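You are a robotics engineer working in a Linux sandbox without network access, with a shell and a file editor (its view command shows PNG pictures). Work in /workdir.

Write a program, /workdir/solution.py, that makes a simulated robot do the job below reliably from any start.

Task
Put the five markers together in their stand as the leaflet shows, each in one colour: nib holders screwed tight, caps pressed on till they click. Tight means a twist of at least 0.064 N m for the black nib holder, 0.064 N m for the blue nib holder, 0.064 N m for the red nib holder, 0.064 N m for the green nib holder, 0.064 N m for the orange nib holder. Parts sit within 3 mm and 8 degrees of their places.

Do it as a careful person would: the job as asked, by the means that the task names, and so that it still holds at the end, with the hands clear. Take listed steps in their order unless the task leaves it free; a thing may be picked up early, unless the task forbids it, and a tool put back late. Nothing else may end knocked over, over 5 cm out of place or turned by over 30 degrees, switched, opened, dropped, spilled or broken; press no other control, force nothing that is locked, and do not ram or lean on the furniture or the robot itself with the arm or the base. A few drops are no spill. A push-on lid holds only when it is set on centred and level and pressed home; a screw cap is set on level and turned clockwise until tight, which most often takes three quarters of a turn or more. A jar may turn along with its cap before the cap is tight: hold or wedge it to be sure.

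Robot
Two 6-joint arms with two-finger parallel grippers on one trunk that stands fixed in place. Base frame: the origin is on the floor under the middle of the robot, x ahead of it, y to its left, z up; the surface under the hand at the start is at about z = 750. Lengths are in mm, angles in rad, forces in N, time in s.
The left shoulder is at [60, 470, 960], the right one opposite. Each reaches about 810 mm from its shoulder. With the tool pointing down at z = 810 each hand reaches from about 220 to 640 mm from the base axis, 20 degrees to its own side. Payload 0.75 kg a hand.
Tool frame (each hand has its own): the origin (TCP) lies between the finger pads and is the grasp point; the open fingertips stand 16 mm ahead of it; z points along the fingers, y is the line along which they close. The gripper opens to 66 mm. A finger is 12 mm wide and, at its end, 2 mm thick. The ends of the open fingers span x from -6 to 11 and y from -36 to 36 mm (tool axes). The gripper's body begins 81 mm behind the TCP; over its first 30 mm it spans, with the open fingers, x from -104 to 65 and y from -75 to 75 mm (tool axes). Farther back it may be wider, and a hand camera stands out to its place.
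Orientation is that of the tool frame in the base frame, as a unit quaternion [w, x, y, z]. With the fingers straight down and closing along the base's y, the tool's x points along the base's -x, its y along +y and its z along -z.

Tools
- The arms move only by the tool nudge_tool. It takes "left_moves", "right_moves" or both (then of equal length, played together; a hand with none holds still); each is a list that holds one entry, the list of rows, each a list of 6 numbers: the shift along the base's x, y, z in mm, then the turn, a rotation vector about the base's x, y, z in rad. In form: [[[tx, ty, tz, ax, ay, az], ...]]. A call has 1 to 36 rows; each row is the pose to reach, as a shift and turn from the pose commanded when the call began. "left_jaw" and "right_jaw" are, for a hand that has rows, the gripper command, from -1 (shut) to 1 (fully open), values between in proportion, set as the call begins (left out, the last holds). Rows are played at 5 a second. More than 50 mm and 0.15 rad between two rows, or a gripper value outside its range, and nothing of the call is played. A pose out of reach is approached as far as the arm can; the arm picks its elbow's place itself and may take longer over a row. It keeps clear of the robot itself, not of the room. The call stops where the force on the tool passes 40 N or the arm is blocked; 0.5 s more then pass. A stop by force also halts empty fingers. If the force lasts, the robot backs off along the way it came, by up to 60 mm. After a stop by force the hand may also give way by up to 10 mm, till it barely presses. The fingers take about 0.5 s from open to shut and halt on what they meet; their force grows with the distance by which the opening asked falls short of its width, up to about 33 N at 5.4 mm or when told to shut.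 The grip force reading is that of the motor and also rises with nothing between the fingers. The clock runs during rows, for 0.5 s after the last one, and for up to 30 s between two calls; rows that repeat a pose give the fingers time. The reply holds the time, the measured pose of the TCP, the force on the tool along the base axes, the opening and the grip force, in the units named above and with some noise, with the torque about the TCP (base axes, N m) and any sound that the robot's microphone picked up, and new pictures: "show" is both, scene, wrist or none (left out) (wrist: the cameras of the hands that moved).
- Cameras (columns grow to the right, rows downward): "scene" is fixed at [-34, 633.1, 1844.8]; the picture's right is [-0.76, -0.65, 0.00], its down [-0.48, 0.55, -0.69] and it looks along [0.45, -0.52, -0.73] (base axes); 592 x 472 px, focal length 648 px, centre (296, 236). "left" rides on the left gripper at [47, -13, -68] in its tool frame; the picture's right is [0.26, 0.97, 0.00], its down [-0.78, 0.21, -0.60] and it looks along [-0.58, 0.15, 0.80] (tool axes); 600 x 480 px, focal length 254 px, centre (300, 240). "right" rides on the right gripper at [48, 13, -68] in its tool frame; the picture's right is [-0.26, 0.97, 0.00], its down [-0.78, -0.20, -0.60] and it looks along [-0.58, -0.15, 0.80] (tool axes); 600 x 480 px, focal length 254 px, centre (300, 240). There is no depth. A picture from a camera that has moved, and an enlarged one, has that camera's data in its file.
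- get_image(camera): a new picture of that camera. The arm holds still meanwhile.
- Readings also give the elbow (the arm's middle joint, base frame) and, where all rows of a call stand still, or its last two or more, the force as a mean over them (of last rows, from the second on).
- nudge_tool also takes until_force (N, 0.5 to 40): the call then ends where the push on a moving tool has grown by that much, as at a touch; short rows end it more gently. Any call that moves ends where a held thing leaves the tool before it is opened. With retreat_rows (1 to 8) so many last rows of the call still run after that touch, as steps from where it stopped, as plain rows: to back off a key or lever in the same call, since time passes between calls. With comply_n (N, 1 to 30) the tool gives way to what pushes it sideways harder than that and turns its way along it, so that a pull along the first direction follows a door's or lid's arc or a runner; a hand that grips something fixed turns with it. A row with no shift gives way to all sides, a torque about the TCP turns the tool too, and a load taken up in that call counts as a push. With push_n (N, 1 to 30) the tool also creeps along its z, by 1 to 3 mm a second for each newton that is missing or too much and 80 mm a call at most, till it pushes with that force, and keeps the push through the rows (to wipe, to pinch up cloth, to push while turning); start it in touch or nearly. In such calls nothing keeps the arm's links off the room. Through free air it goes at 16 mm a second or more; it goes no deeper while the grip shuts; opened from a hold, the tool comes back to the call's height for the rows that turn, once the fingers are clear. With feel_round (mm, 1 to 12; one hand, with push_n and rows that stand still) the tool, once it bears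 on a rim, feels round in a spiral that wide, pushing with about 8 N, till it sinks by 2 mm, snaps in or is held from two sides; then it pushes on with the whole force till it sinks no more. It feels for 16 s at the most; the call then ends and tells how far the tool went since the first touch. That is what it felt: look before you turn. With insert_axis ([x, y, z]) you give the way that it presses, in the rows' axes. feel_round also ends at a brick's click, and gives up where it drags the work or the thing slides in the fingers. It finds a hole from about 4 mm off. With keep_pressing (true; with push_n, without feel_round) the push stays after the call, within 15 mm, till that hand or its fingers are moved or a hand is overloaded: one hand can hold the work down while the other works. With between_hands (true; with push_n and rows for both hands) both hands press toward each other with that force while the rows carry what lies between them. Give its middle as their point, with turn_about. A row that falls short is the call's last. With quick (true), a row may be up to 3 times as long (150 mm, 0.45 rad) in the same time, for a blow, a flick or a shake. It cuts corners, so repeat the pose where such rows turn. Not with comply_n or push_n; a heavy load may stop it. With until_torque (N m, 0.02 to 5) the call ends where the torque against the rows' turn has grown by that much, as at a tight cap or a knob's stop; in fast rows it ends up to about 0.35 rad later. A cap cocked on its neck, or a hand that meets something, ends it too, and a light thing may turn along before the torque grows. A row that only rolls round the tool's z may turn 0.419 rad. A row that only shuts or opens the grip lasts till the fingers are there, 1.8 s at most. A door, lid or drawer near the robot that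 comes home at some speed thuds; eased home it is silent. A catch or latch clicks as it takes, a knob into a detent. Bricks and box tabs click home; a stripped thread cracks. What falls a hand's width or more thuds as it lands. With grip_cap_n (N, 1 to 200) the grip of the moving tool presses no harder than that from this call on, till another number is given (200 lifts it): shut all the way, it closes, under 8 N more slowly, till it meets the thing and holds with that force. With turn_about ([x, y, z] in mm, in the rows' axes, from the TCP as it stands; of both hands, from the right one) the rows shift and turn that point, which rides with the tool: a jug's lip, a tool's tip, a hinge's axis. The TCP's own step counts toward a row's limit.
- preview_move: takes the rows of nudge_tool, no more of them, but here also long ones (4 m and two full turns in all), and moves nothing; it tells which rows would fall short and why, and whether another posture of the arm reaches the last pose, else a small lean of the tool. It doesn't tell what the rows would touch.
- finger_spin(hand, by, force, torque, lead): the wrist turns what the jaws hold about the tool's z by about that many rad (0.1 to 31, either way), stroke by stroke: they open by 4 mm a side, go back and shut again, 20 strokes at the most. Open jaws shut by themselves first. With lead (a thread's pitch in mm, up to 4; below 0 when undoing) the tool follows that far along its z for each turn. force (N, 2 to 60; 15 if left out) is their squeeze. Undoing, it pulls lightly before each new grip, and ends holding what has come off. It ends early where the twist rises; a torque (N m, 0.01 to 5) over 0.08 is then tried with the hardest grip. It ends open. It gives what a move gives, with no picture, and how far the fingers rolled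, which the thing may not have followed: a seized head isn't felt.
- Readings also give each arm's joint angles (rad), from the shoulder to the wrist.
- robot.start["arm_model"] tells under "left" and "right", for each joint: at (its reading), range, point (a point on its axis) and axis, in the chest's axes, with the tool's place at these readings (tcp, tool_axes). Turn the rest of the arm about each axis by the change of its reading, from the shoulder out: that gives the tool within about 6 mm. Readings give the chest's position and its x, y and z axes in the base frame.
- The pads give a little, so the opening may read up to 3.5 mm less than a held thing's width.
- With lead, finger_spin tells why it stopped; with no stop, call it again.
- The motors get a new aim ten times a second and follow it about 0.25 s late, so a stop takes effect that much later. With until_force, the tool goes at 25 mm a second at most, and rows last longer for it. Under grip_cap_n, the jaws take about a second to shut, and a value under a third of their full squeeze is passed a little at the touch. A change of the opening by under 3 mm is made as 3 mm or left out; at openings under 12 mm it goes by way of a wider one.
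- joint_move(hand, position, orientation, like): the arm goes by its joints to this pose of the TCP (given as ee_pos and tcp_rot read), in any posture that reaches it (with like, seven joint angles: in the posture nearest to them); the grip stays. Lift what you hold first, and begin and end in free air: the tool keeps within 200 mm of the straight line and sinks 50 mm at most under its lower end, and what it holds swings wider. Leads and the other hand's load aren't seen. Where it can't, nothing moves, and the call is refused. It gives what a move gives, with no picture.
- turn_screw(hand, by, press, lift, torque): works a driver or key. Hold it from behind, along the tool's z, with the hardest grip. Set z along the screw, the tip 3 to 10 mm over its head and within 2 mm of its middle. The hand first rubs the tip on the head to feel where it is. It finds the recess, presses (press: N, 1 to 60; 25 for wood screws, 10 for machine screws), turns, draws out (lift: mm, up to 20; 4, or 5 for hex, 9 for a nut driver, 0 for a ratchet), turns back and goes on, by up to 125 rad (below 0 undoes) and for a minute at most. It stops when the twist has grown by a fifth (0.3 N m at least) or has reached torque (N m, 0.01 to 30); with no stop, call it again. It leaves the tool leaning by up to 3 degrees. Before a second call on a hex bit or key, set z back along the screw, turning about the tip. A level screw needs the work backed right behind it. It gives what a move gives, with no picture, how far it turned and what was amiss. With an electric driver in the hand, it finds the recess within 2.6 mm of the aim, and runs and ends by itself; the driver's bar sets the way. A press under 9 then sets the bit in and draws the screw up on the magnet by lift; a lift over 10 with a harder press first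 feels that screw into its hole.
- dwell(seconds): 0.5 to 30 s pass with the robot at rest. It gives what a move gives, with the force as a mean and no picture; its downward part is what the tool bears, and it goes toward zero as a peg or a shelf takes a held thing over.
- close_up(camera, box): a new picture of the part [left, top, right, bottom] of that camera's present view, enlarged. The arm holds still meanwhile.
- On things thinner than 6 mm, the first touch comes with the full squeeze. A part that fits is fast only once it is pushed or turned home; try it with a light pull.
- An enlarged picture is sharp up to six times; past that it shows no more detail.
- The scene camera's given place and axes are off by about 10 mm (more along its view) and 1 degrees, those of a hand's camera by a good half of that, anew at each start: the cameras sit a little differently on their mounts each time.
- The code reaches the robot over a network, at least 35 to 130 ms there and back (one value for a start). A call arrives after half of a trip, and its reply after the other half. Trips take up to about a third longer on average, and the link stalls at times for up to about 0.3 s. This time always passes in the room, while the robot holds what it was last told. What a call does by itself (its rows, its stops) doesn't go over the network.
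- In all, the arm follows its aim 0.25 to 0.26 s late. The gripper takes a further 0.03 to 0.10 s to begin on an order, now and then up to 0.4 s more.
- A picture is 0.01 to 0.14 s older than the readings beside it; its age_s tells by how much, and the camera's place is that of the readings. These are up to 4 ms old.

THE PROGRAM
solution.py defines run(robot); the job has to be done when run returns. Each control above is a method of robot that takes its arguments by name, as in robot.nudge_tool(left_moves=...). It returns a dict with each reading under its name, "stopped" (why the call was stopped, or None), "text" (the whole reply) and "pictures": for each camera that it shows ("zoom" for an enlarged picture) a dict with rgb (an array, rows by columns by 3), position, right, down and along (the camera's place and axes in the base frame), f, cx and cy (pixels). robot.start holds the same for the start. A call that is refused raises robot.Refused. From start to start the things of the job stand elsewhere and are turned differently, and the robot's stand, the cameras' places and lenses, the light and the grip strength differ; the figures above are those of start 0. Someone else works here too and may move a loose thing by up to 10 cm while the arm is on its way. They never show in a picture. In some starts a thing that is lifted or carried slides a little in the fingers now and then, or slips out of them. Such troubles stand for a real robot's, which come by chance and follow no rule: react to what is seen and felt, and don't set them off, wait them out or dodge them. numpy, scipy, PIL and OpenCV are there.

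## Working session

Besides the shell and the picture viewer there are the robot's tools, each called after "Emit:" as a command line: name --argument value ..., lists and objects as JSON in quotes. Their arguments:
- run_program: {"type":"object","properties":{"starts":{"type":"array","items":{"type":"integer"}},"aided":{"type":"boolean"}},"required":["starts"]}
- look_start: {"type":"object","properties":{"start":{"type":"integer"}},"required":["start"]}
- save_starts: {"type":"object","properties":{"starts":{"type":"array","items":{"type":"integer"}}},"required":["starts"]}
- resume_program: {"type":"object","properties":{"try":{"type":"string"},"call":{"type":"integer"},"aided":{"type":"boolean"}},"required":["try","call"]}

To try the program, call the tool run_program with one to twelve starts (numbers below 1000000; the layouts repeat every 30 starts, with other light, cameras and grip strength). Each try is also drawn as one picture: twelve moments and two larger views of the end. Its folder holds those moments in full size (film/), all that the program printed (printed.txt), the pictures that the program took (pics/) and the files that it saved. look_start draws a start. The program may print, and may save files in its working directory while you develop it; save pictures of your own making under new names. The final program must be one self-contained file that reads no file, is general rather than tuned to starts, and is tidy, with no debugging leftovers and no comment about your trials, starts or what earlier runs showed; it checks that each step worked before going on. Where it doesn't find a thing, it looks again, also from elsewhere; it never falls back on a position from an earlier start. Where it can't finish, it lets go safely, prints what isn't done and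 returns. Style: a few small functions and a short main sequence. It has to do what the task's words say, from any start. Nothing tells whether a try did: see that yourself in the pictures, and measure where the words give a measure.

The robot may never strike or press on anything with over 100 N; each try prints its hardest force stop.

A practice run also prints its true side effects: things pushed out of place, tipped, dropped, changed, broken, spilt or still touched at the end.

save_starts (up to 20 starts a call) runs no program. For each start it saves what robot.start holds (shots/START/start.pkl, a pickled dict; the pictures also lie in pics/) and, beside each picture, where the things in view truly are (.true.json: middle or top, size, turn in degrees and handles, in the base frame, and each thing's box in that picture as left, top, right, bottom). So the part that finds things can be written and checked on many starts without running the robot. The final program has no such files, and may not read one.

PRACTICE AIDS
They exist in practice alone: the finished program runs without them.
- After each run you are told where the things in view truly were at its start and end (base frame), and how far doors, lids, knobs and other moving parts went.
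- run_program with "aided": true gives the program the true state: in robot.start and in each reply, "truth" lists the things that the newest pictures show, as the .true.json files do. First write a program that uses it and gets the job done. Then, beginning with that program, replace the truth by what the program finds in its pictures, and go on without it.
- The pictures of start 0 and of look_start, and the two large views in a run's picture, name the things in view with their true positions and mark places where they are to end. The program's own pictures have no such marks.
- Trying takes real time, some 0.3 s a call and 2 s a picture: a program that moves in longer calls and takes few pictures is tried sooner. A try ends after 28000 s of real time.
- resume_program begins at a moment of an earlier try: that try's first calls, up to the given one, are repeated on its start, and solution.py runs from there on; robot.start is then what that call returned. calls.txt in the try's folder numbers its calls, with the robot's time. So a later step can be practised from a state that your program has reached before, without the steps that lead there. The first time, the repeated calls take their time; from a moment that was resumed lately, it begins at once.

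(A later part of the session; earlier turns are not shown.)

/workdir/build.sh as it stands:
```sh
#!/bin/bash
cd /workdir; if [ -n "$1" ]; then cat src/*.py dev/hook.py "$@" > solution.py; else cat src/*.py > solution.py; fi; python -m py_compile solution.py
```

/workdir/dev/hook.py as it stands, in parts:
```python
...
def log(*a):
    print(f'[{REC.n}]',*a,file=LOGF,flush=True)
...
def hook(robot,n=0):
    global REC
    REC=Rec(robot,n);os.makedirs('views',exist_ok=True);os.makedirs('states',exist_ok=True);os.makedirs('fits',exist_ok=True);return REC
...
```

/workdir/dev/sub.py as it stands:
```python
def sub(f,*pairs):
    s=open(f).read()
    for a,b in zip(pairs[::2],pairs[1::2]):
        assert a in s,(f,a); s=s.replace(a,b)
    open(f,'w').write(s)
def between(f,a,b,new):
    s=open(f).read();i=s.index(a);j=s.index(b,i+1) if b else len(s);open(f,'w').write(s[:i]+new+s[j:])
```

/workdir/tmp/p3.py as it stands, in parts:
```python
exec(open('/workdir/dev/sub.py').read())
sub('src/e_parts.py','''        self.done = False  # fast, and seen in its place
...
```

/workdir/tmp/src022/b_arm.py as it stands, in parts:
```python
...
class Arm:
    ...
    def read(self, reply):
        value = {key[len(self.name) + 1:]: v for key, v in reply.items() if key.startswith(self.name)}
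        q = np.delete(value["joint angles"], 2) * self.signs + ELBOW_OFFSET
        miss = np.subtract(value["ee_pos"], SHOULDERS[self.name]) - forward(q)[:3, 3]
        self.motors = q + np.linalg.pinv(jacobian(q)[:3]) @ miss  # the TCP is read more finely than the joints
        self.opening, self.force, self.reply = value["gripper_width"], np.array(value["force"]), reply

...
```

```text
truly, at the end (base frame, mm): black barrel middle [411.0, 381.0, 794.0], turned -113.0 degrees; black ink cartridge middle [563.0, 210.0, 800.0], turned -90.0 degrees; blue barrel middle [615.0, 290.0, 799.0], turned -90.0 degrees; blue ink cartridge middle [406.0, 210.0, 800.0], turned -90.0 degrees; red barrel middle [516.0, -50.0, 854.0], turned -1.0 degrees; red ink cartridge middle [615.0, 210.0, 800.0], turned -90.0 degrees; green barrel middle [458.0, 290.0, 799.0], turned -90.0 degrees; green ink cartridge middle [510.0, 210.0, 800.0], turned -90.0 degrees; orange barrel middle [717.0, 213.0, 794.0], turned 106.0 degrees; orange ink cartridge middle [458.0, 210.0, 800.0], turned -90.0 degrees; black nib holder middle [685.0, -323.0, 777.0], turned 53.0 degrees; black marker cap middle [614.0, -390.0, 777.0], turned -90.0 degrees; blue nib holder middle [402.0, -20.0, 777.0], turned 118.0 degrees; blue marker cap middle [443.0, -453.0, 769.0], turned -143.0 degrees; red nib holder middle [512.0, -244.0, 777.0], turned -2.0 degrees; red marker cap middle [632.0, -163.0, 769.0], turned 1.0 degrees
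a,**k)
                    ~^^^^^^^^^^
  File "solution.py", line 1624, in _
    with contextlib.suppress(Enough): g(hook(robot))
                                      ~^^^^^^^^^^^^^
  File "solution.py", line 1495, in run
    assemble(bench, parts)
    ~~~~~~~~^^^^^^^^^^^^^^
  File "solution.py", line 1488, in assemble
    work_on(bench, part)
    ~~~~~~~^^^^^^^^^^^^^
  File "solution.py", line 1527, in <lambda>
    h=lambda *a,**k:f(g,*a,**k)
                    ~^^^^^^^^^^
  File "solution.py", line 1595, in _
    save(b);log('==',p,'t',round(REC.t),'wall',round(time.time()-REC.t0),'cpu',round(time.process_time()));g(b,p,aside)
                                                                                                           ~^^^^^^^^^^^
  File "solution.py", line 1466, in work_on
    if part.aside == aside and not part.done and not attempt(bench, next_step, part):
                                                     ~~~~~~~^^^^^^^^^^^^^^^^^^^^^^^^
  File "solution.py", line 1444, in attempt
    step(bench, *arguments)
    ~~~~^^^^^^^^^^^^^^^^^^^
  File "solution.py", line 1430, in next_step
    put(bench, holders[0])
    ~~~^^^^^^^^^^^^^^^^^^^
  File "solution.py", line 1346, in put
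    (insert if final else set_down)(bench, arm, pose)
    ~~~~~~~~~~~~~~~~~~~~~~~~~~~~~~~^^^^^^^^^^^^^^^^^^
  File "solution.py", line 1329, in insert
    mouth = fit_mouth(bench, part, views, shift(depth * Z) @ pose)
  File "solution.py", line 1283, in fit_mouth
    if fit_part(views, under, under.play((0.5, 0.5, 0.1), 0.02), 4, 1.5, align=True, among=bench.parts) < 0.4:
       ~~~~~~~~^^^^^^^^^^^^^^^^^^^^^^^^^^^^^^^^^^^^^^^^^^^^^^^^^^^^^^^^^^^^^^^^^^^^^^^^^^^^^^^^^^^^^^^^
  File "solution.py", line 1527, in <lambda>
    h=lambda *a,**k:f(g,*a,**k)
                    ~^^^^^^^^^^
  File "solution.py", line 1548, in _
    pickle.dump(dict(n=[v.n for v in views],before=C,after=[v.camera for v in views],free=[cv2.imencode('.png',v.free)[1] for v in views],kind=getattr(part,'kind',None),colour=getattr(part,'colour',None),p0=p0,p1=part.pose,a=a,k=k,r=r,who=who),open(f'fits/{NF[0]:04d}.pkl','wb'))
    ~~~~~~~~~~~^^^^^^^^^^^^^^^^^^^^^^^^^^^^^^^^^^^^^^^^^^^^^^^^^^^^^^^^^^^^^^^^^^^^^^^^^^^^^^^^^^^^^^^^^^^^^^^^^^^^^^^^^^^^^^^^^^^^^^^^^^^^^^^^^^^^^^^^^^^^^^^^^^^^^^^^^^^^^^^^^^^^^^^^^^^^^^^^^^^^^^^^^^^^^^^^^^^^^^^^^^^^^^^^^^^^^^^^^^^^^^^^^^^^^^^^^^^^^^^^^^^^^^^^^^^^^^^^^^^^^^^^
_pickle.PicklingError: Can't pickle <class '<run_path>.Part'>: import of module '<run_path>' failed

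start 6: the program crashed; ended at 374 s after 181 calls; force stops 0; side effects: mk red is still touched; picture: runs/023_start6/film.png
truly, at the start (base frame, mm): black barrel middle [394.0, -18.0, 794.0], turned -105.0 degrees; black ink cartridge middle [562.0, 160.0, 800.0], turned -90.0 degrees; blue barrel middle [614.0, 240.0, 799.0], turned -90.0 degrees; blue ink cartridge middle [406.0, 160.0, 800.0], turned -90.0 degrees; red barrel middle [406.0, 240.0, 799.0], turned -90.0 degrees; red ink cartridge middle [614.0, 160.0, 800.0], turned -90.0 degrees; green barrel middle [458.0, 240.0, 799.0], turned -90.0 degrees; green ink cartridge middle [510.0, 160.0, 800.0], turned -90.0 degrees; orange barrel middle [477.0, 309.0, 794.0], turned 115.0 degrees; orange ink cartridge middle [458.0, 160.0, 800.0], turned -90.0 degrees; black nib holder middle [740.0, -492.0, 777.0], turned 153.0 degrees; black marker cap middle [614.0, -440.0, 777.0], turned -90.0 degrees; blue nib holder middle [626.0, -202.0, 777.0], turned -99.0 degrees; blue marker cap middle [518.0, -502.0, 769.0], turned -31.0 degrees; red nib holder middle [406.0, -197.0, 777.0], turned -169.0 degrees; red marker cap middle [564.0, -462.0, 777.0], turned -20.0 degrees
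truly, at the end (base frame, mm): black barrel middle [394.0, -18.0, 794.0], turned -105.0 degrees; black ink cartridge middle [562.0, 160.0, 800.0], turned -90.0 degrees; blue barrel middle [614.0, 240.0, 799.0], turned -90.0 degrees; blue ink cartridge middle [406.0, 160.0, 800.0], turned -90.0 degrees; red barrel middle [516.0, -101.0, 854.0], turned 89.0 degrees; red ink cartridge middle [614.0, 160.0, 800.0], turned -90.0 degrees; green barrel middle [458.0, 240.0, 799.0], turned -90.0 degrees; green ink cartridge middle [510.0, 160.0, 800.0], turned -90.0 degrees; orange barrel middle [477.0, 309.0, 794.0], turned 115.0 degrees; orange ink cartridge middle [458.0, 160.0, 800.0], turned -90.0 degrees; black nib holder middle [740.0, -492.0, 777.0], turned 153.0 degrees; black marker cap middle [614.0, -440.0, 777.0], turned -90.0 degrees; blue nib holder middle [626.0, -202.0, 777.0], turned -99.0 degrees; blue marker cap middle [518.0, -502.0, 769.0], turned -31.0 degrees; red nib holder middle [406.0, -197.0, 777.0], turned -169.0 degrees; red marker cap middle [564.0, -462.0, 777.0], turned -20.0 degrees
a,**k)
                    ~^^^^^^^^^^
  File "solution.py", line 1624, in _
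    with contextlib.suppress(Enough): g(hook(robot))
                                      ~^^^^^^^^^^^^^
  File "solution.py", line 1495, in run
    assemble(bench, parts)
    ~~~~~~~~^^^^^^^^^^^^^^
  File "solution.py", line 1488, in assemble
    work_on(bench, part)
    ~~~~~~~^^^^^^^^^^^^^
  File "solution.py", line 1527, in <lambda>
    h=lambda *a,**k:f(g,*a,**k)
                    ~^^^^^^^^^^
  File "solution.py", line 1595, in _
    save(b);log('==',p,'t',round(REC.t),'wall',round(time.time()-REC.t0),'cpu',round(time.process_time()));g(b,p,aside)
                                                                                                           ~^^^^^^^^^^^
  File "solution.py", line 1466, in work_on
    if part.aside == aside and not part.done and not attempt(bench, next_step, part):
                                                     ~~~~~~~^^^^^^^^^^^^^^^^^^^^^^^^
  File "solution.py", line 1444, in attempt
    step(bench, *arguments)
    ~~~~^^^^^^^^^^^^^^^^^^^
  File "solution.py", line 1430, in next_step
    put(bench, holders[0])
    ~~~^^^^^^^^^^^^^^^^^^^
  File "solution.py", line 1346, in put
    (insert if final else set_down)(bench, arm, pose)
    ~~~~~~~~~~~~~~~~~~~~~~~~~~~~~~~^^^^^^^^^^^^^^^^^^
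  File "solution.py", line 1329, in insert
    mouth = fit_mouth(bench, part, views, shift(depth * Z) @ pose)
  File "solution.py", line 1283, in fit_mouth
    if fit_part(views, under, under.play((0.5, 0.5, 0.1), 0.02), 4, 1.5, align=True, among=bench.parts) < 0.4:
       ~~~~~~~~^^^^^^^^^^^^^^^^^^^^^^^^^^^^^^^^^^^^^^^^^^^^^^^^^^^^^^^^^^^^^^^^^^^^^^^^^^^^^^^^^^^^^^^^
  File "solution.py", line 1527, in <lambda>
    h=lambda *a,**k:f(g,*a,**k)
                    ~^^^^^^^^^^
  File "solution.py", line 1548, in _
    pickle.dump(dict(n=[v.n for v in views],before=C,after=[v.camera for v in views],free=[cv2.imencode('.png',v.free)[1] for v in views],kind=getattr(part,'kind',None),colour=getattr(part,'colour',None),p0=p0,p1=part.pose,a=a,k=k,r=r,who=who),open(f'fits/{NF[0]:04d}.pkl','wb'))
    ~~~~~~~~~~~^^^^^^^^^^^^^^^^^^^^^^^^^^^^^^^^^^^^^^^^^^^^^^^^^^^^^^^^^^^^^^^^^^^^^^^^^^^^^^^^^^^^^^^^^^^^^^^^^^^^^^^^^^^^^^^^^^^^^^^^^^^^^^^^^^^^^^^^^^^^^^^^^^^^^^^^^^^^^^^^^^^^^^^^^^^^^^^^^^^^^^^^^^^^^^^^^^^^^^^^^^^^^^^^^^^^^^^^^^^^^^^^^^^^^^^^^^^^^^^^^^^^^^^^^^^^^^^^^^^^^^^^
_pickle.PicklingError: Can't pickle <class '<run_path>.Part'>: import of module '<run_path>' failed

start 8: the program crashed; ended at 430 s after 172 calls; force stops 0; side effects: mk red is still touched; picture: runs/023_start8/film.png
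truly, at the start (base frame, mm): black barrel middle [387.0, 25.0, 794.0], turned 164.0 degrees; black ink cartridge middle [562.0, 260.0, 800.0], turned -90.0 degrees; blue barrel middle [614.0, 340.0, 799.0], turned -90.0 degrees; blue ink cartridge middle [406.0, 260.0, 800.0], turned -90.0 degrees; red barrel middle [406.0, 340.0, 799.0], turned -90.0 degrees; red ink cartridge middle [614.0, 260.0, 800.0], turned -90.0 degrees; green barrel middle [458.0, 340.0, 799.0], turned -90.0 degrees; green ink cartridge middle [510.0, 260.0, 800.0], turned -90.0 degrees; orange barrel middle [640.0, 428.0, 794.0], turned 52.0 degrees; orange ink cartridge middle [458.0, 260.0, 800.0], turned -90.0 degrees; black nib holder middle [411.0, -45.0, 777.0], turned 62.0 degrees; black marker cap middle [614.0, -340.0, 777.0], turned -90.0 degrees; blue nib holder middle [502.0, -399.0, 777.0], turned 38.0 degrees; blue marker cap middle [404.0, -141.0, 769.0], turned 178.0 degrees; red nib holder middle [631.0, -147.0, 761.0], turned 27.0 degrees; red marker cap middle [404.0, -198.0, 769.0], turned 10.0 degrees
truly, at the end (base frame, mm): black barrel middle [387.0, 25.0, 794.0], turned 164.0 degrees; black ink cartridge middle [562.0, 260.0, 800.0], turned -90.0 degrees; blue barrel middle [614.0, 340.0, 799.0], turned -90.0 degrees; blue ink cartridge middle [406.0, 260.0, 800.0], turned -90.0 degrees; red barrel middle [515.0, 1.0, 847.0], turned -180.0 degrees; red ink cartridge middle [614.0, 260.0, 800.0], turned -90.0 degrees; green barrel middle [458.0, 340.0, 799.0], turned -90.0 degrees; green ink cartridge middle [510.0, 260.0, 800.0], turned -90.0 degrees; orange barrel middle [640.0, 428.0, 794.0], turned 52.0 degrees; orange ink cartridge middle [458.0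, 260.0, 800.0], turned -90.0 degrees; black nib holder middle [411.0, -45.0, 777.0], turned 62.0 degrees; black marker cap middle [614.0, -340.0, 777.0], turned -90.0 degrees; blue nib holder middle [502.0, -399.0, 777.0], turned 38.0 degrees; blue marker cap middle [404.0, -141.0, 769.0], turned 178.0 degrees; red nib holder middle [631.0, -147.0, 761.0], turned 27.0 degrees; red marker cap middle [404.0, -198.0, 769.0], turned 10.0 degrees
a,**k)
                    ~^^^^^^^^^^
  File "solution.py", line 1624, in _
    with contextlib.suppress(Enough): g(hook(robot))
                                      ~^^^^^^^^^^^^^
  File "solution.py", line 1495, in run
    assemble(bench, parts)
    ~~~~~~~~^^^^^^^^^^^^^^
  File "solution.py", line 1488, in assemble
    work_on(bench, part)
    ~~~~~~~^^^^^^^^^^^^^
  File "solution.py", line 1527, in <lambda>
    h=lambda *a,**k:f(g,*a,**k)
                    ~^^^^^^^^^^
  File "solution.py", line 1595, in _
    save(b);log('==',p,'t',round(REC.t),'wall',round(time.time()-REC.t0),'cpu',round(time.process_time()));g(b,p,aside)
                                                                                                           ~^^^^^^^^^^^
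  File "solution.py", line 1466, in work_on
    if part.aside == aside and not part.done and not attempt(bench, next_step, part):
                                                     ~~~~~~~^^^^^^^^^^^^^^^^^^^^^^^^
  File "solution.py", line 1444, in attempt
    step(bench, *arguments)
    ~~~~^^^^^^^^^^^^^^^^^^^
  File "solution.py", line 1430, in next_step
    put(bench, holders[0])
    ~~~^^^^^^^^^^^^^^^^^^^
  File "solution.py", line 1346, in put
    (insert if final else set_down)(bench, arm, pose)
    ~~~~~~~~~~~~~~~~~~~~~~~~~~~~~~~^^^^^^^^^^^^^^^^^^
  File "solution.py", line 1329, in insert
    mouth = fit_mouth(bench, part, views, shift(depth * Z) @ pose)
  File "solution.py", line 1283, in fit_mouth
    if fit_part(views, under, under.play((0.5, 0.5, 0.1), 0.02), 4, 1.5, align=True, among=bench.parts) < 0.4:
       ~~~~~~~~^^^^^^^^^^^^^^^^^^^^^^^^^^^^^^^^^^^^^^^^^^^^^^^^^^^^^^^^^^^^^^^^^^^^^^^^^^^^^^^^^^^^^^^^
  File "solution.py", line 1527, in <lambda>
    h=lambda *a,**k:f(g,*a,**k)
                    ~^^^^^^^^^^
  File "solution.py", line 1548, in _
    pickle.dump(dict(n=[v.n for v in views],before=C,after=[v.camera for v in views],free=[cv2.imencode('.png',v.free)[1] for v in views],kind=getattr(part,'kind',None),colour=getattr(part,'colour',None),p0=p0,p1=part.pose,a=a,k=k,r=r,who=who),open(f'fits/{NF[0]:04d}.pkl','wb'))
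    ~~~~~~~~~~~^^^^^^^^^^^^^^^^^^^^^^^^^^^^^^^^^^^^^^^^^^^^^^^^^^^^^^^^^^^^^^^^^^^^^^^^^^^^^^^^^^^^^^^^^^^^^^^^^^^^^^^^^^^^^^^^^^^^^^^^^^^^^^^^^^^^^^^^^^^^^^^^^^^^^^^^^^^^^^^^^^^^^^^^^^^^^^^^^^^^^^^^^^^^^^^^^^^^^^^^^^^^^^^^^^^^^^^^^^^^^^^^^^^^^^^^^^^^^^^^^^^^^^^^^^^^^^^^^^^^^^^^
_pickle.PicklingError: Can't pickle <class '<run_path>.Part'>: import of module '<run_path>' failed

start 9: the program crashed; ended at 334 s after 151 calls; force stops 0; side effects: mk red is still touched; picture: runs/023_start9/film.png
truly, at the start (base frame, mm): black barrel middle [612.0, 116.0, 794.0], turned 165.0 degrees; black ink cartridge middle [562.0, 260.0, 800.0], turned -90.0 degrees; blue barrel middle [614.0, 340.0, 799.0], turned -90.0 degrees; blue ink cartridge middle [406.0, 260.0, 800.0], turned -90.0 degrees; red barrel middle [406.0, 340.0, 799.0], turned -90.0 degrees; red ink cartridge middle [614.0, 260.0, 800.0], turned -90.0 degrees; green barrel middle [458.0, 340.0, 799.0], turned -90.0 degrees; green ink cartridge middle [510.0, 260.0, 800.0], turned -90.0 degrees; orange barrel middle [438.0, 193.0, 794.0], turned -41.0 degrees; orange ink cartridge middle [458.0, 260.0, 800.0], turned -90.0 degrees; black nib holder middle [404.0, -96.0, 777.0], turned 97.0 degrees; black marker cap middle [614.0, -340.0, 777.0], turned -90.0 degrees; blue nib holder middle [579.0, -400.0, 777.0], turned 98.0 degrees; blue marker cap middle [603.0, -240.0, 777.0], turned -157.0 degrees; red nib holder middle [517.0, -359.0, 785.0], turned -47.0 degrees; red marker cap middle [624.0, -147.0, 769.0], turned -94.0 degrees
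truly, at the end (base frame, mm): black barrel middle [612.0, 116.0, 794.0], turned 165.0 degrees; black ink cartridge middle [562.0, 260.0, 800.0], turned -90.0 degrees; blue barrel middle [614.0, 340.0, 799.0], turned -90.0 degrees; blue ink cartridge middle [406.0, 260.0, 800.0], turned -90.0 degrees; red barrel middle [517.0, -1.0, 844.0], turned 179.0 degrees; red ink cartridge middle [614.0, 260.0, 800.0], turned -90.0 degrees; green barrel middle [458.0, 340.0, 799.0], turned -90.0 degrees; green ink cartridge middle [510.0, 260.0, 800.0], turned -90.0 degrees; orange barrel middle [438.0, 193.0, 794.0], turned -41.0 degrees; orange ink cartridge middle [458.0, 260.0, 800.0], turned -90.0 degrees; black nib holder middle [404.0, -96.0, 777.0], turned 97.0 degrees; blue nib holder middle [579.0, -400.0, 777.0], turned 98.0 degrees; blue marker cap middle [603.0, -240.0, 777.0], turned -157.0 degrees; red nib holder middle [517.0, -359.0, 785.0], turned -47.0 degrees; red marker cap middle [624.0, -147.0, 769.0], turned -94.0 degrees; green nib holder middle [620.0, -85.0, 777.0], turned 108.0 degrees
a,**k)
                    ~^^^^^^^^^^
  File "solution.py", line 1624, in _
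    with contextlib.suppress(Enough): g(hook(robot))
                                      ~^^^^^^^^^^^^^
  File "solution.py", line 1495, in run
    assemble(bench, parts)
    ~~~~~~~~^^^^^^^^^^^^^^
  File "solution.py", line 1488, in assemble
    work_on(bench, part)
    ~~~~~~~^^^^^^^^^^^^^
  File "solution.py", line 1527, in <lambda>
    h=lambda *a,**k:f(g,*a,**k)
                    ~^^^^^^^^^^
  File "solution.py", line 1595, in _
    save(b);log('==',p,'t',round(REC.t),'wall',round(time.time()-REC.t0),'cpu',round(time.process_time()));g(b,p,aside)
                                                                                                           ~^^^^^^^^^^^
  File "solution.py", line 1466, in work_on
    if part.aside == aside and not part.done and not attempt(bench, next_step, part):
                                                     ~~~~~~~^^^^^^^^^^^^^^^^^^^^^^^^
  File "solution.py", line 1444, in attempt
    step(bench, *arguments)
    ~~~~^^^^^^^^^^^^^^^^^^^
  File "solution.py", line 1430, in next_step
    put(bench, holders[0])
    ~~~^^^^^^^^^^^^^^^^^^^
  File "solution.py", line 1346, in put
    (insert if final else set_down)(bench, arm, pose)
    ~~~~~~~~~~~~~~~~~~~~~~~~~~~~~~~^^^^^^^^^^^^^^^^^^
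  File "solution.py", line 1329, in insert
    mouth = fit_mouth(bench, part, views, shift(depth * Z) @ pose)
  File "solution.py", line 1283, in fit_mouth
    if fit_part(views, under, under.play((0.5, 0.5, 0.1), 0.02), 4, 1.5, align=True, among=bench.parts) < 0.4:
       ~~~~~~~~^^^^^^^^^^^^^^^^^^^^^^^^^^^^^^^^^^^^^^^^^^^^^^^^^^^^^^^^^^^^^^^^^^^^^^^^^^^^^^^^^^^^^^^^
  File "solution.py", line 1527, in <lambda>
    h=lambda *a,**k:f(g,*a,**k)
                    ~^^^^^^^^^^
  File "solution.py", line 1548, in _
    pickle.dump(dict(n=[v.n for v in views],before=C,after=[v.camera for v in views],free=[cv2.imencode('.png',v.free)[1] for v in views],kind=getattr(part,'kind',None),colour=getattr(part,'colour',None),p0=p0,p1=part.pose,a=a,k=k,r=r,who=who),open(f'fits/{NF[0]:04d}.pkl','wb'))
    ~~~~~~~~~~~^^^^^^^^^^^^^^^^^^^^^^^^^^^^^^^^^^^^^^^^^^^^^^^^^^^^^^^^^^^^^^^^^^^^^^^^^^^^^^^^^^^^^^^^^^^^^^^^^^^^^^^^^^^^^^^^^^^^^^^^^^^^^^^^^^^^^^^^^^^^^^^^^^^^^^^^^^^^^^^^^^^^^^^^^^^^^^^^^^^^^^^^^^^^^^^^^^^^^^^^^^^^^^^^^^^^^^^^^^^^^^^^^^^^^^^^^^^^^^^^^^^^^^^^^^^^^^^^^^^^^^^^
_pickle.PicklingError: Can't pickle <class '<run_path>.Part'>: import of module '<run_path>' failed

start 10: the program crashed; ended at 459 s after 195 calls; force stops 0; side effects: mk red is still touched; picture: runs/023_start10/film.png
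truly, at the start (base frame, mm): black barrel middle [386.0, 130.0, 794.0], turned 40.0 degrees; black ink cartridge middle [562.0, 210.0, 800.0], turned -90.0 degrees; blue barrel middle [614.0, 290.0, 799.0], turned -90.0 degrees; blue ink cartridge middle [406.0, 210.0, 800.0], turned -90.0 degrees; red barrel middle [406.0, 290.0, 799.0], turned -90.0 degrees; red ink cartridge middle [614.0, 210.0, 800.0], turned -90.0 degrees; green barrel middle [458.0, 290.0, 799.0], turned -90.0 degrees; green ink cartridge middle [510.0, 210.0, 800.0], turned -90.0 degrees; orange barrel middle [640.0, 101.0, 794.0], turned -127.0 degrees; orange ink cartridge middle [458.0, 210.0, 800.0], turned -90.0 degrees; black nib holder middle [692.0, -334.0, 777.0], turned -81.0 degrees; black marker cap middle [614.0, -390.0, 777.0], turned -90.0 degrees; blue nib holder middle [682.0, -461.0, 777.0], turned 23.0 degrees; blue marker cap middle [424.0, -157.0, 769.0], turned 60.0 degrees; red nib holder middle [569.0, -325.0, 785.0], turned -122.0 degrees; red marker cap middle [607.0, -451.0, 760.0], turned -11.0 degrees
truly, at the end (base frame, mm): black barrel middle [386.0, 130.0, 794.0], turned 40.0 degrees; black ink cartridge middle [563.0, 210.0, 800.0], turned -90.0 degrees; blue barrel middle [615.0, 290.0, 799.0], turned -90.0 degrees; blue ink cartridge middle [407.0, 210.0, 800.0], turned -90.0 degrees; red barrel middle [515.0, -50.0, 846.0], turned -179.0 degrees; red ink cartridge middle [615.0, 210.0, 800.0], turned -90.0 degrees; green barrel middle [459.0, 290.0, 799.0], turned -90.0 degrees; green ink cartridge middle [511.0, 210.0, 800.0], turned -90.0 degrees; orange barrel middle [640.0, 101.0, 794.0], turned -127.0 degrees; orange ink cartridge middle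 [459.0, 210.0, 800.0], turned -90.0 degrees; black nib holder middle [692.0, -334.0, 777.0], turned -81.0 degrees; black marker cap middle [614.0, -390.0, 777.0], turned -90.0 degrees; blue nib holder middle [682.0, -461.0, 777.0], turned 23.0 degrees; blue marker cap middle [424.0, -157.0, 769.0], turned 60.0 degrees; red nib holder middle [569.0, -325.0, 785.0], turned -122.0 degrees; red marker cap middle [607.0, -451.0, 760.0], turned -11.0 degrees
a,**k)
                    ~^^^^^^^^^^
  File "solution.py", line 1624, in _
    with contextlib.suppress(Enough): g(hook(robot))
                                      ~^^^^^^^^^^^^^
  File "solution.py", line 1495, in run
    assemble(bench, parts)
    ~~~~~~~~^^^^^^^^^^^^^^
  File "solution.py", line 1488, in assemble
    work_on(bench, part)
    ~~~~~~~^^^^^^^^^^^^^
  File "solution.py", line 1527, in <lambda>
    h=lambda *a,**k:f(g,*a,**k)
                    ~^^^^^^^^^^
  File "solution.py", line 1595, in _
    save(b);log('==',p,'t',round(REC.t),'wall',round(time.time()-REC.t0),'cpu',round(time.process_time()));g(b,p,aside)
                                                                                                           ~^^^^^^^^^^^
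  File "solution.py", line 1466, in work_on
    if part.aside == aside and not part.done and not attempt(bench, next_step, part):
                                                     ~~~~~~~^^^^^^^^^^^^^^^^^^^^^^^^
  File "solution.py", line 1444, in attempt
    step(bench, *arguments)
    ~~~~^^^^^^^^^^^^^^^^^^^
  File "solution.py", line 1430, in next_step
    put(bench, holders[0])
    ~~~^^^^^^^^^^^^^^^^^^^
  File "solution.py", line 1346, in put
    (insert if final else set_down)(bench, arm, pose)
    ~~~~~~~~~~~~~~~~~~~~~~~~~~~~~~~^^^^^^^^^^^^^^^^^^
  File "solution.py", line 1329, in insert
    mouth = fit_mouth(bench, part, views, shift(depth * Z) @ pose)
  File "solution.py", line 1283, in fit_mouth
    if fit_part(views, under, under.play((0.5, 0.5, 0.1), 0.02), 4, 1.5, align=True, among=bench.parts) < 0.4:
       ~~~~~~~~^^^^^^^^^^^^^^^^^^^^^^^^^^^^^^^^^^^^^^^^^^^^^^^^^^^^^^^^^^^^^^^^^^^^^^^^^^^^^^^^^^^^^^^^
  File "solution.py", line 1527, in <lambda>
    h=lambda *a,**k:f(g,*a,**k)
                    ~^^^^^^^^^^
  File "solution.py", line 1548, in _
    pickle.dump(dict(n=[v.n for v in views],before=C,after=[v.camera for v in views],free=[cv2.imencode('.png',v.free)[1] for v in views],kind=getattr(part,'kind',None),colour=getattr(part,'colour',None),p0=p0,p1=part.pose,a=a,k=k,r=r,who=who),open(f'fits/{NF[0]:04d}.pkl','wb'))
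    ~~~~~~~~~~~^^^^^^^^^^^^^^^^^^^^^^^^^^^^^^^^^^^^^^^^^^^^^^^^^^^^^^^^^^^^^^^^^^^^^^^^^^^^^^^^^^^^^^^^^^^^^^^^^^^^^^^^^^^^^^^^^^^^^^^^^^^^^^^^^^^^^^^^^^^^^^^^^^^^^^^^^^^^^^^^^^^^^^^^^^^^^^^^^^^^^^^^^^^^^^^^^^^^^^^^^^^^^^^^^^^^^^^^^^^^^^^^^^^^^^^^^^^^^^^^^^^^^^^^^^^^^^^^^^^^^^^^
_pickle.PicklingError: Can't pickle <class '<run_path>.Part'>: import of module '<run_path>' failed

start 12: the program crashed; ended at 348 s after 149 calls; force stops 0; side effects: mk red is still touched; picture: runs/023_start12/film.png
truly, at the start (base frame, mm): black barrel middle [506.0, 468.0, 794.0], turned -4.0 degrees; black ink cartridge middle [562.0, 310.0, 800.0], turned -90.0 degrees; blue barrel middle [614.0, 390.0, 799.0], turned -90.0 degrees; blue ink cartridge middle [406.0, 310.0, 800.0], turned -90.0 degrees; red barrel middle [406.0, 390.0, 799.0], turned -90.0 degrees; red ink cartridge middle [614.0, 310.0, 800.0], turned -90.0 degrees; green barrel middle [458.0, 390.0, 799.0], turned -90.0 degrees; green ink cartridge middle [510.0, 310.0, 800.0], turned -90.0 degrees; orange barrel middle [728.0, 314.0, 794.0], turned 50.0 degrees; orange ink cartridge middle [458.0, 310.0, 800.0], turned -90.0 degrees; black nib holder middle [401.0, 38.0, 777.0], turned -124.0 degrees; black marker cap middle [614.0, -290.0, 777.0], turned -90.0 degrees; blue nib holder middle [607.0, -230.0, 785.0], turned 16.0 degrees; blue marker cap middle [555.0, -146.0, 769.0], turned 129.0 degrees; red nib holder middle [600.0, -54.0, 777.0], turned -89.0 degrees; red marker cap middle [552.0, -316.0, 777.0], turned 158.0 degrees
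truly, at the end (base frame, mm): black barrel middle [506.0, 468.0, 794.0], turned -4.0 degrees; black ink cartridge middle [562.0, 310.0, 800.0], turned -90.0 degrees; blue barrel middle [614.0, 390.0, 799.0], turned -90.0 degrees; blue ink cartridge middle [406.0, 310.0, 800.0], turned -90.0 degrees; red barrel middle [515.0, 51.0, 844.0], turned 1.0 degrees; red ink cartridge middle [614.0, 310.0, 800.0], turned -90.0 degrees; green barrel middle [458.0, 390.0, 799.0], turned -90.0 degrees; green ink cartridge middle [510.0, 310.0, 800.0], turned -90.0 degrees; orange barrel middle [728.0, 314.0, 794.0], turned 50.0 degrees; orange ink cartridge middle [458.0, 310.0, 800.0], turned -90.0 degrees; black nib holder middle [401.0, 38.0, 777.0], turned -124.0 degrees; blue nib holder middle [607.0, -230.0, 785.0], turned 16.0 degrees; blue marker cap middle [555.0, -146.0, 769.0], turned 129.0 degrees; red nib holder middle [600.0, -54.0, 777.0], turned -89.0 degrees; green marker cap middle [406.0, -290.0, 777.0], turned -90.0 degrees; orange nib holder middle [395.0, -36.0, 777.0], turned -74.0 degrees
a,**k)
                    ~^^^^^^^^^^
  File "solution.py", line 1624, in _
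    with contextlib.suppress(Enough): g(hook(robot))
                                      ~^^^^^^^^^^^^^
  File "solution.py", line 1495, in run
    assemble(bench, parts)
    ~~~~~~~~^^^^^^^^^^^^^^
  File "solution.py", line 1488, in assemble
    work_on(bench, part)
    ~~~~~~~^^^^^^^^^^^^^
  File "solution.py", line 1527, in <lambda>
    h=lambda *a,**k:f(g,*a,**k)
                    ~^^^^^^^^^^
  File "solution.py", line 1595, in _
    save(b);log('==',p,'t',round(REC.t),'wall',round(time.time()-REC.t0),'cpu',round(time.process_time()));g(b,p,aside)
                                                                                                           ~^^^^^^^^^^^
  File "solution.py", line 1466, in work_on
    if part.aside == aside and not part.done and not attempt(bench, next_step, part):
                                                     ~~~~~~~^^^^^^^^^^^^^^^^^^^^^^^^
  File "solution.py", line 1444, in attempt
    step(bench, *arguments)
    ~~~~^^^^^^^^^^^^^^^^^^^
  File "solution.py", line 1430, in next_step
    put(bench, holders[0])
    ~~~^^^^^^^^^^^^^^^^^^^
  File "solution.py", line 1346, in put
    (insert if final else set_down)(bench, arm, pose)
    ~~~~~~~~~~~~~~~~~~~~~~~~~~~~~~~^^^^^^^^^^^^^^^^^^
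  File "solution.py", line 1329, in insert
    mouth = fit_mouth(bench, part, views, shift(depth * Z) @ pose)
  File "solution.py", line 1283, in fit_mouth
    if fit_part(views, under, under.play((0.5, 0.5, 0.1), 0.02), 4, 1.5, align=True, among=bench.parts) < 0.4:
       ~~~~~~~~^^^^^^^^^^^^^^^^^^^^^^^^^^^^^^^^^^^^^^^^^^^^^^^^^^^^^^^^^^^^^^^^^^^^^^^^^^^^^^^^^^^^^^^^
  File "solution.py", line 1527, in <lambda>
    h=lambda *a,**k:f(g,*a,**k)
                    ~^^^^^^^^^^
  File "solution.py", line 1548, in _
    pickle.dump(dict(n=[v.n for v in views],before=C,after=[v.camera for v in views],free=[cv2.imencode('.png',v.free)[1] for v in views],kind=getattr(part,'kind',None),colour=getattr(part,'colour',None),p0=p0,p1=part.pose,a=a,k=k,r=r,who=who),open(f'fits/{NF[0]:04d}.pkl','wb'))
    ~~~~~~~~~~~^^^^^^^^^^^^^^^^^^^^^^^^^^^^^^^^^^^^^^^^^^^^^^^^^^^^^^^^^^^^^^^^^^^^^^^^^^^^^^^^^^^^^^^^^^^^^^^^^^^^^^^^^^^^^^^^^^^^^^^^^^^^^^^^^^^^^^^^^^^^^^^^^^^^^^^^^^^^^^^^^^^^^^^^^^^^^^^^^^^^^^^^^^^^^^^^^^^^^^^^^^^^^^^^^^^^^^^^^^^^^^^^^^^^^^^^^^^^^^^^^^^^^^^^^^^^^^^^^^^^^^^^
_pickle.PicklingError: Can't pickle <class '<run_path>.Part'>: import of module '<run_path>' failed

start 14: the program crashed; ended at 398 s after 168 calls; force stops 0; side effects: mk red is still touched; picture: runs/023_start14/film.png
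truly, at the start (base frame, mm): black barrel middle [689.0, 492.0, 794.0], turned 140.0 degrees; black ink cartridge middle [562.0, 360.0, 800.0], turned -90.0 degrees; blue barrel middle [614.0, 440.0, 799.0], turned -90.0 degrees; blue ink cartridge middle [406.0, 360.0, 800.0], turned -90.0 degrees; red barrel middle [406.0, 440.0, 799.0], turned -90.0 degrees; red ink cartridge middle [614.0, 360.0, 800.0], turned -90.0 degrees; green barrel middle [458.0, 440.0, 799.0], turned -90.0 degrees; green ink cartridge middle [510.0, 360.0, 800.0], turned -90.0 degrees; orange barrel middle [578.0, 517.0, 794.0], turned 101.0 degrees; orange ink cartridge middle [458.0, 360.0, 800.0], turned -90.0 degrees; black nib holder middle [382.0, -51.0, 777.0], turned 39.0 degrees; black marker cap middle [614.0, -240.0, 777.0], turned -90.0 degrees; blue nib holder middle [385.0, -308.0, 777.0], turned -165.0 degrees; blue marker cap middle [680.0, -178.0, 769.0], turned -29.0 degrees; red nib holder middle [623.0, -42.0, 777.0], turned 147.0 degrees; red marker cap middle [722.0, -227.0, 769.0], turned 92.0 degrees
truly, at the end (base frame, mm): black barrel middle [689.0, 492.0, 794.0], turned 140.0 degrees; black ink cartridge middle [563.0, 360.0, 800.0], turned -90.0 degrees; blue barrel middle [615.0, 440.0, 799.0], turned -90.0 degrees; blue ink cartridge middle [407.0, 360.0, 800.0], turned -90.0 degrees; red barrel middle [517.0, 103.0, 850.0], turned -91.0 degrees; red ink cartridge middle [615.0, 360.0, 800.0], turned -90.0 degrees; green barrel middle [459.0, 440.0, 799.0], turned -90.0 degrees; green ink cartridge middle [511.0, 360.0, 800.0], turned -90.0 degrees; orange barrel middle [578.0, 517.0, 794.0], turned 101.0 degrees; orange ink cartridge middle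 [459.0, 360.0, 800.0], turned -90.0 degrees; black nib holder middle [382.0, -51.0, 777.0], turned 39.0 degrees; black marker cap middle [614.0, -240.0, 777.0], turned -90.0 degrees; blue nib holder middle [385.0, -308.0, 777.0], turned -165.0 degrees; blue marker cap middle [680.0, -178.0, 769.0], turned -29.0 degrees; red nib holder middle [623.0, -42.0, 777.0], turned 147.0 degrees; red marker cap middle [722.0, -227.0, 769.0], turned 92.0 degrees
a,**k)
                    ~^^^^^^^^^^
  File "solution.py", line 1624, in _
    with contextlib.suppress(Enough): g(hook(robot))
                                      ~^^^^^^^^^^^^^
  File "solution.py", line 1495, in run
    assemble(bench, parts)
    ~~~~~~~~^^^^^^^^^^^^^^
  File "solution.py", line 1488, in assemble
    work_on(bench, part)
    ~~~~~~~^^^^^^^^^^^^^
  File "solution.py", line 1527, in <lambda>
    h=lambda *a,**k:f(g,*a,**k)
                    ~^^^^^^^^^^
  File "solution.py", line 1595, in _
    save(b);log('==',p,'t',round(REC.t),'wall',round(time.time()-REC.t0),'cpu',round(time.process_time()));g(b,p,aside)
                                                                                                           ~^^^^^^^^^^^
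  File "solution.py", line 1466, in work_on
    if part.aside == aside and not part.done and not attempt(bench, next_step, part):
                                                     ~~~~~~~^^^^^^^^^^^^^^^^^^^^^^^^
  File "solution.py", line 1444, in attempt
    step(bench, *arguments)
    ~~~~^^^^^^^^^^^^^^^^^^^
  File "solution.py", line 1430, in next_step
    put(bench, holders[0])
    ~~~^^^^^^^^^^^^^^^^^^^
  File "solution.py", line 1346, in put
    (insert if final else set_down)(bench, arm, pose)
    ~~~~~~~~~~~~~~~~~~~~~~~~~~~~~~~^^^^^^^^^^^^^^^^^^
  File "solution.py", line 1329, in insert
    mouth = fit_mouth(bench, part, views, shift(depth * Z) @ pose)
  File "solution.py", line 1283, in fit_mouth
    if fit_part(views, under, under.play((0.5, 0.5, 0.1), 0.02), 4, 1.5, align=True, among=bench.parts) < 0.4:
       ~~~~~~~~^^^^^^^^^^^^^^^^^^^^^^^^^^^^^^^^^^^^^^^^^^^^^^^^^^^^^^^^^^^^^^^^^^^^^^^^^^^^^^^^^^^^^^^^
  File "solution.py", line 1527, in <lambda>
    h=lambda *a,**k:f(g,*a,**k)
                    ~^^^^^^^^^^
  File "solution.py", line 1548, in _
    pickle.dump(dict(n=[v.n for v in views],before=C,after=[v.camera for v in views],free=[cv2.imencode('.png',v.free)[1] for v in views],kind=getattr(part,'kind',None),colour=getattr(part,'colour',None),p0=p0,p1=part.pose,a=a,k=k,r=r,who=who),open(f'fits/{NF[0]:04d}.pkl','wb'))
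    ~~~~~~~~~~~^^^^^^^^^^^^^^^^^^^^^^^^^^^^^^^^^^^^^^^^^^^^^^^^^^^^^^^^^^^^^^^^^^^^^^^^^^^^^^^^^^^^^^^^^^^^^^^^^^^^^^^^^^^^^^^^^^^^^^^^^^^^^^^^^^^^^^^^^^^^^^^^^^^^^^^^^^^^^^^^^^^^^^^^^^^^^^^^^^^^^^^^^^^^^^^^^^^^^^^^^^^^^^^^^^^^^^^^^^^^^^^^^^^^^^^^^^^^^^^^^^^^^^^^^^^^^^^^^^^^^^^^
_pickle.PicklingError: Can't pickle <class '<run_path>.Part'>: import of module '<run_path>' failed
```

```bash
cd /workdir; ./sm 023; wc -l tmp/rand.txt; grep -c False tmp/rand.txt
```

```text
#### 023_start1
#### 023_start10
#### 023_start12
#### 023_start14
#### 023_start3
[136] == red nib holder 
[166] ! aside False [-243.1 -240. 0. ]
#### 023_start4
#### 023_start6
#### 023_start8
#### 023_start9
23 tmp/rand.txt
0
```

```bash
cd /workdir && python - <<'E'
exec(open('/workdir/dev/sub.py').read())
sub('dev/hook.py',"a=a,k=k,r=r","a=a,k={'align':k.get('align')},r=r","    with contextlib.suppress(Enough): g(hook(robot))\n","    try: g(hook(robot))\n    except Enough: pass\n    except Exception: log('! CRASH',traceback.format_exc()[-100:].replace(chr(10),' '));log(traceback.format_exc());print('dev: crashed, see log')\n")
E
./build.sh dev/full.py
```

```text
(no output)
```

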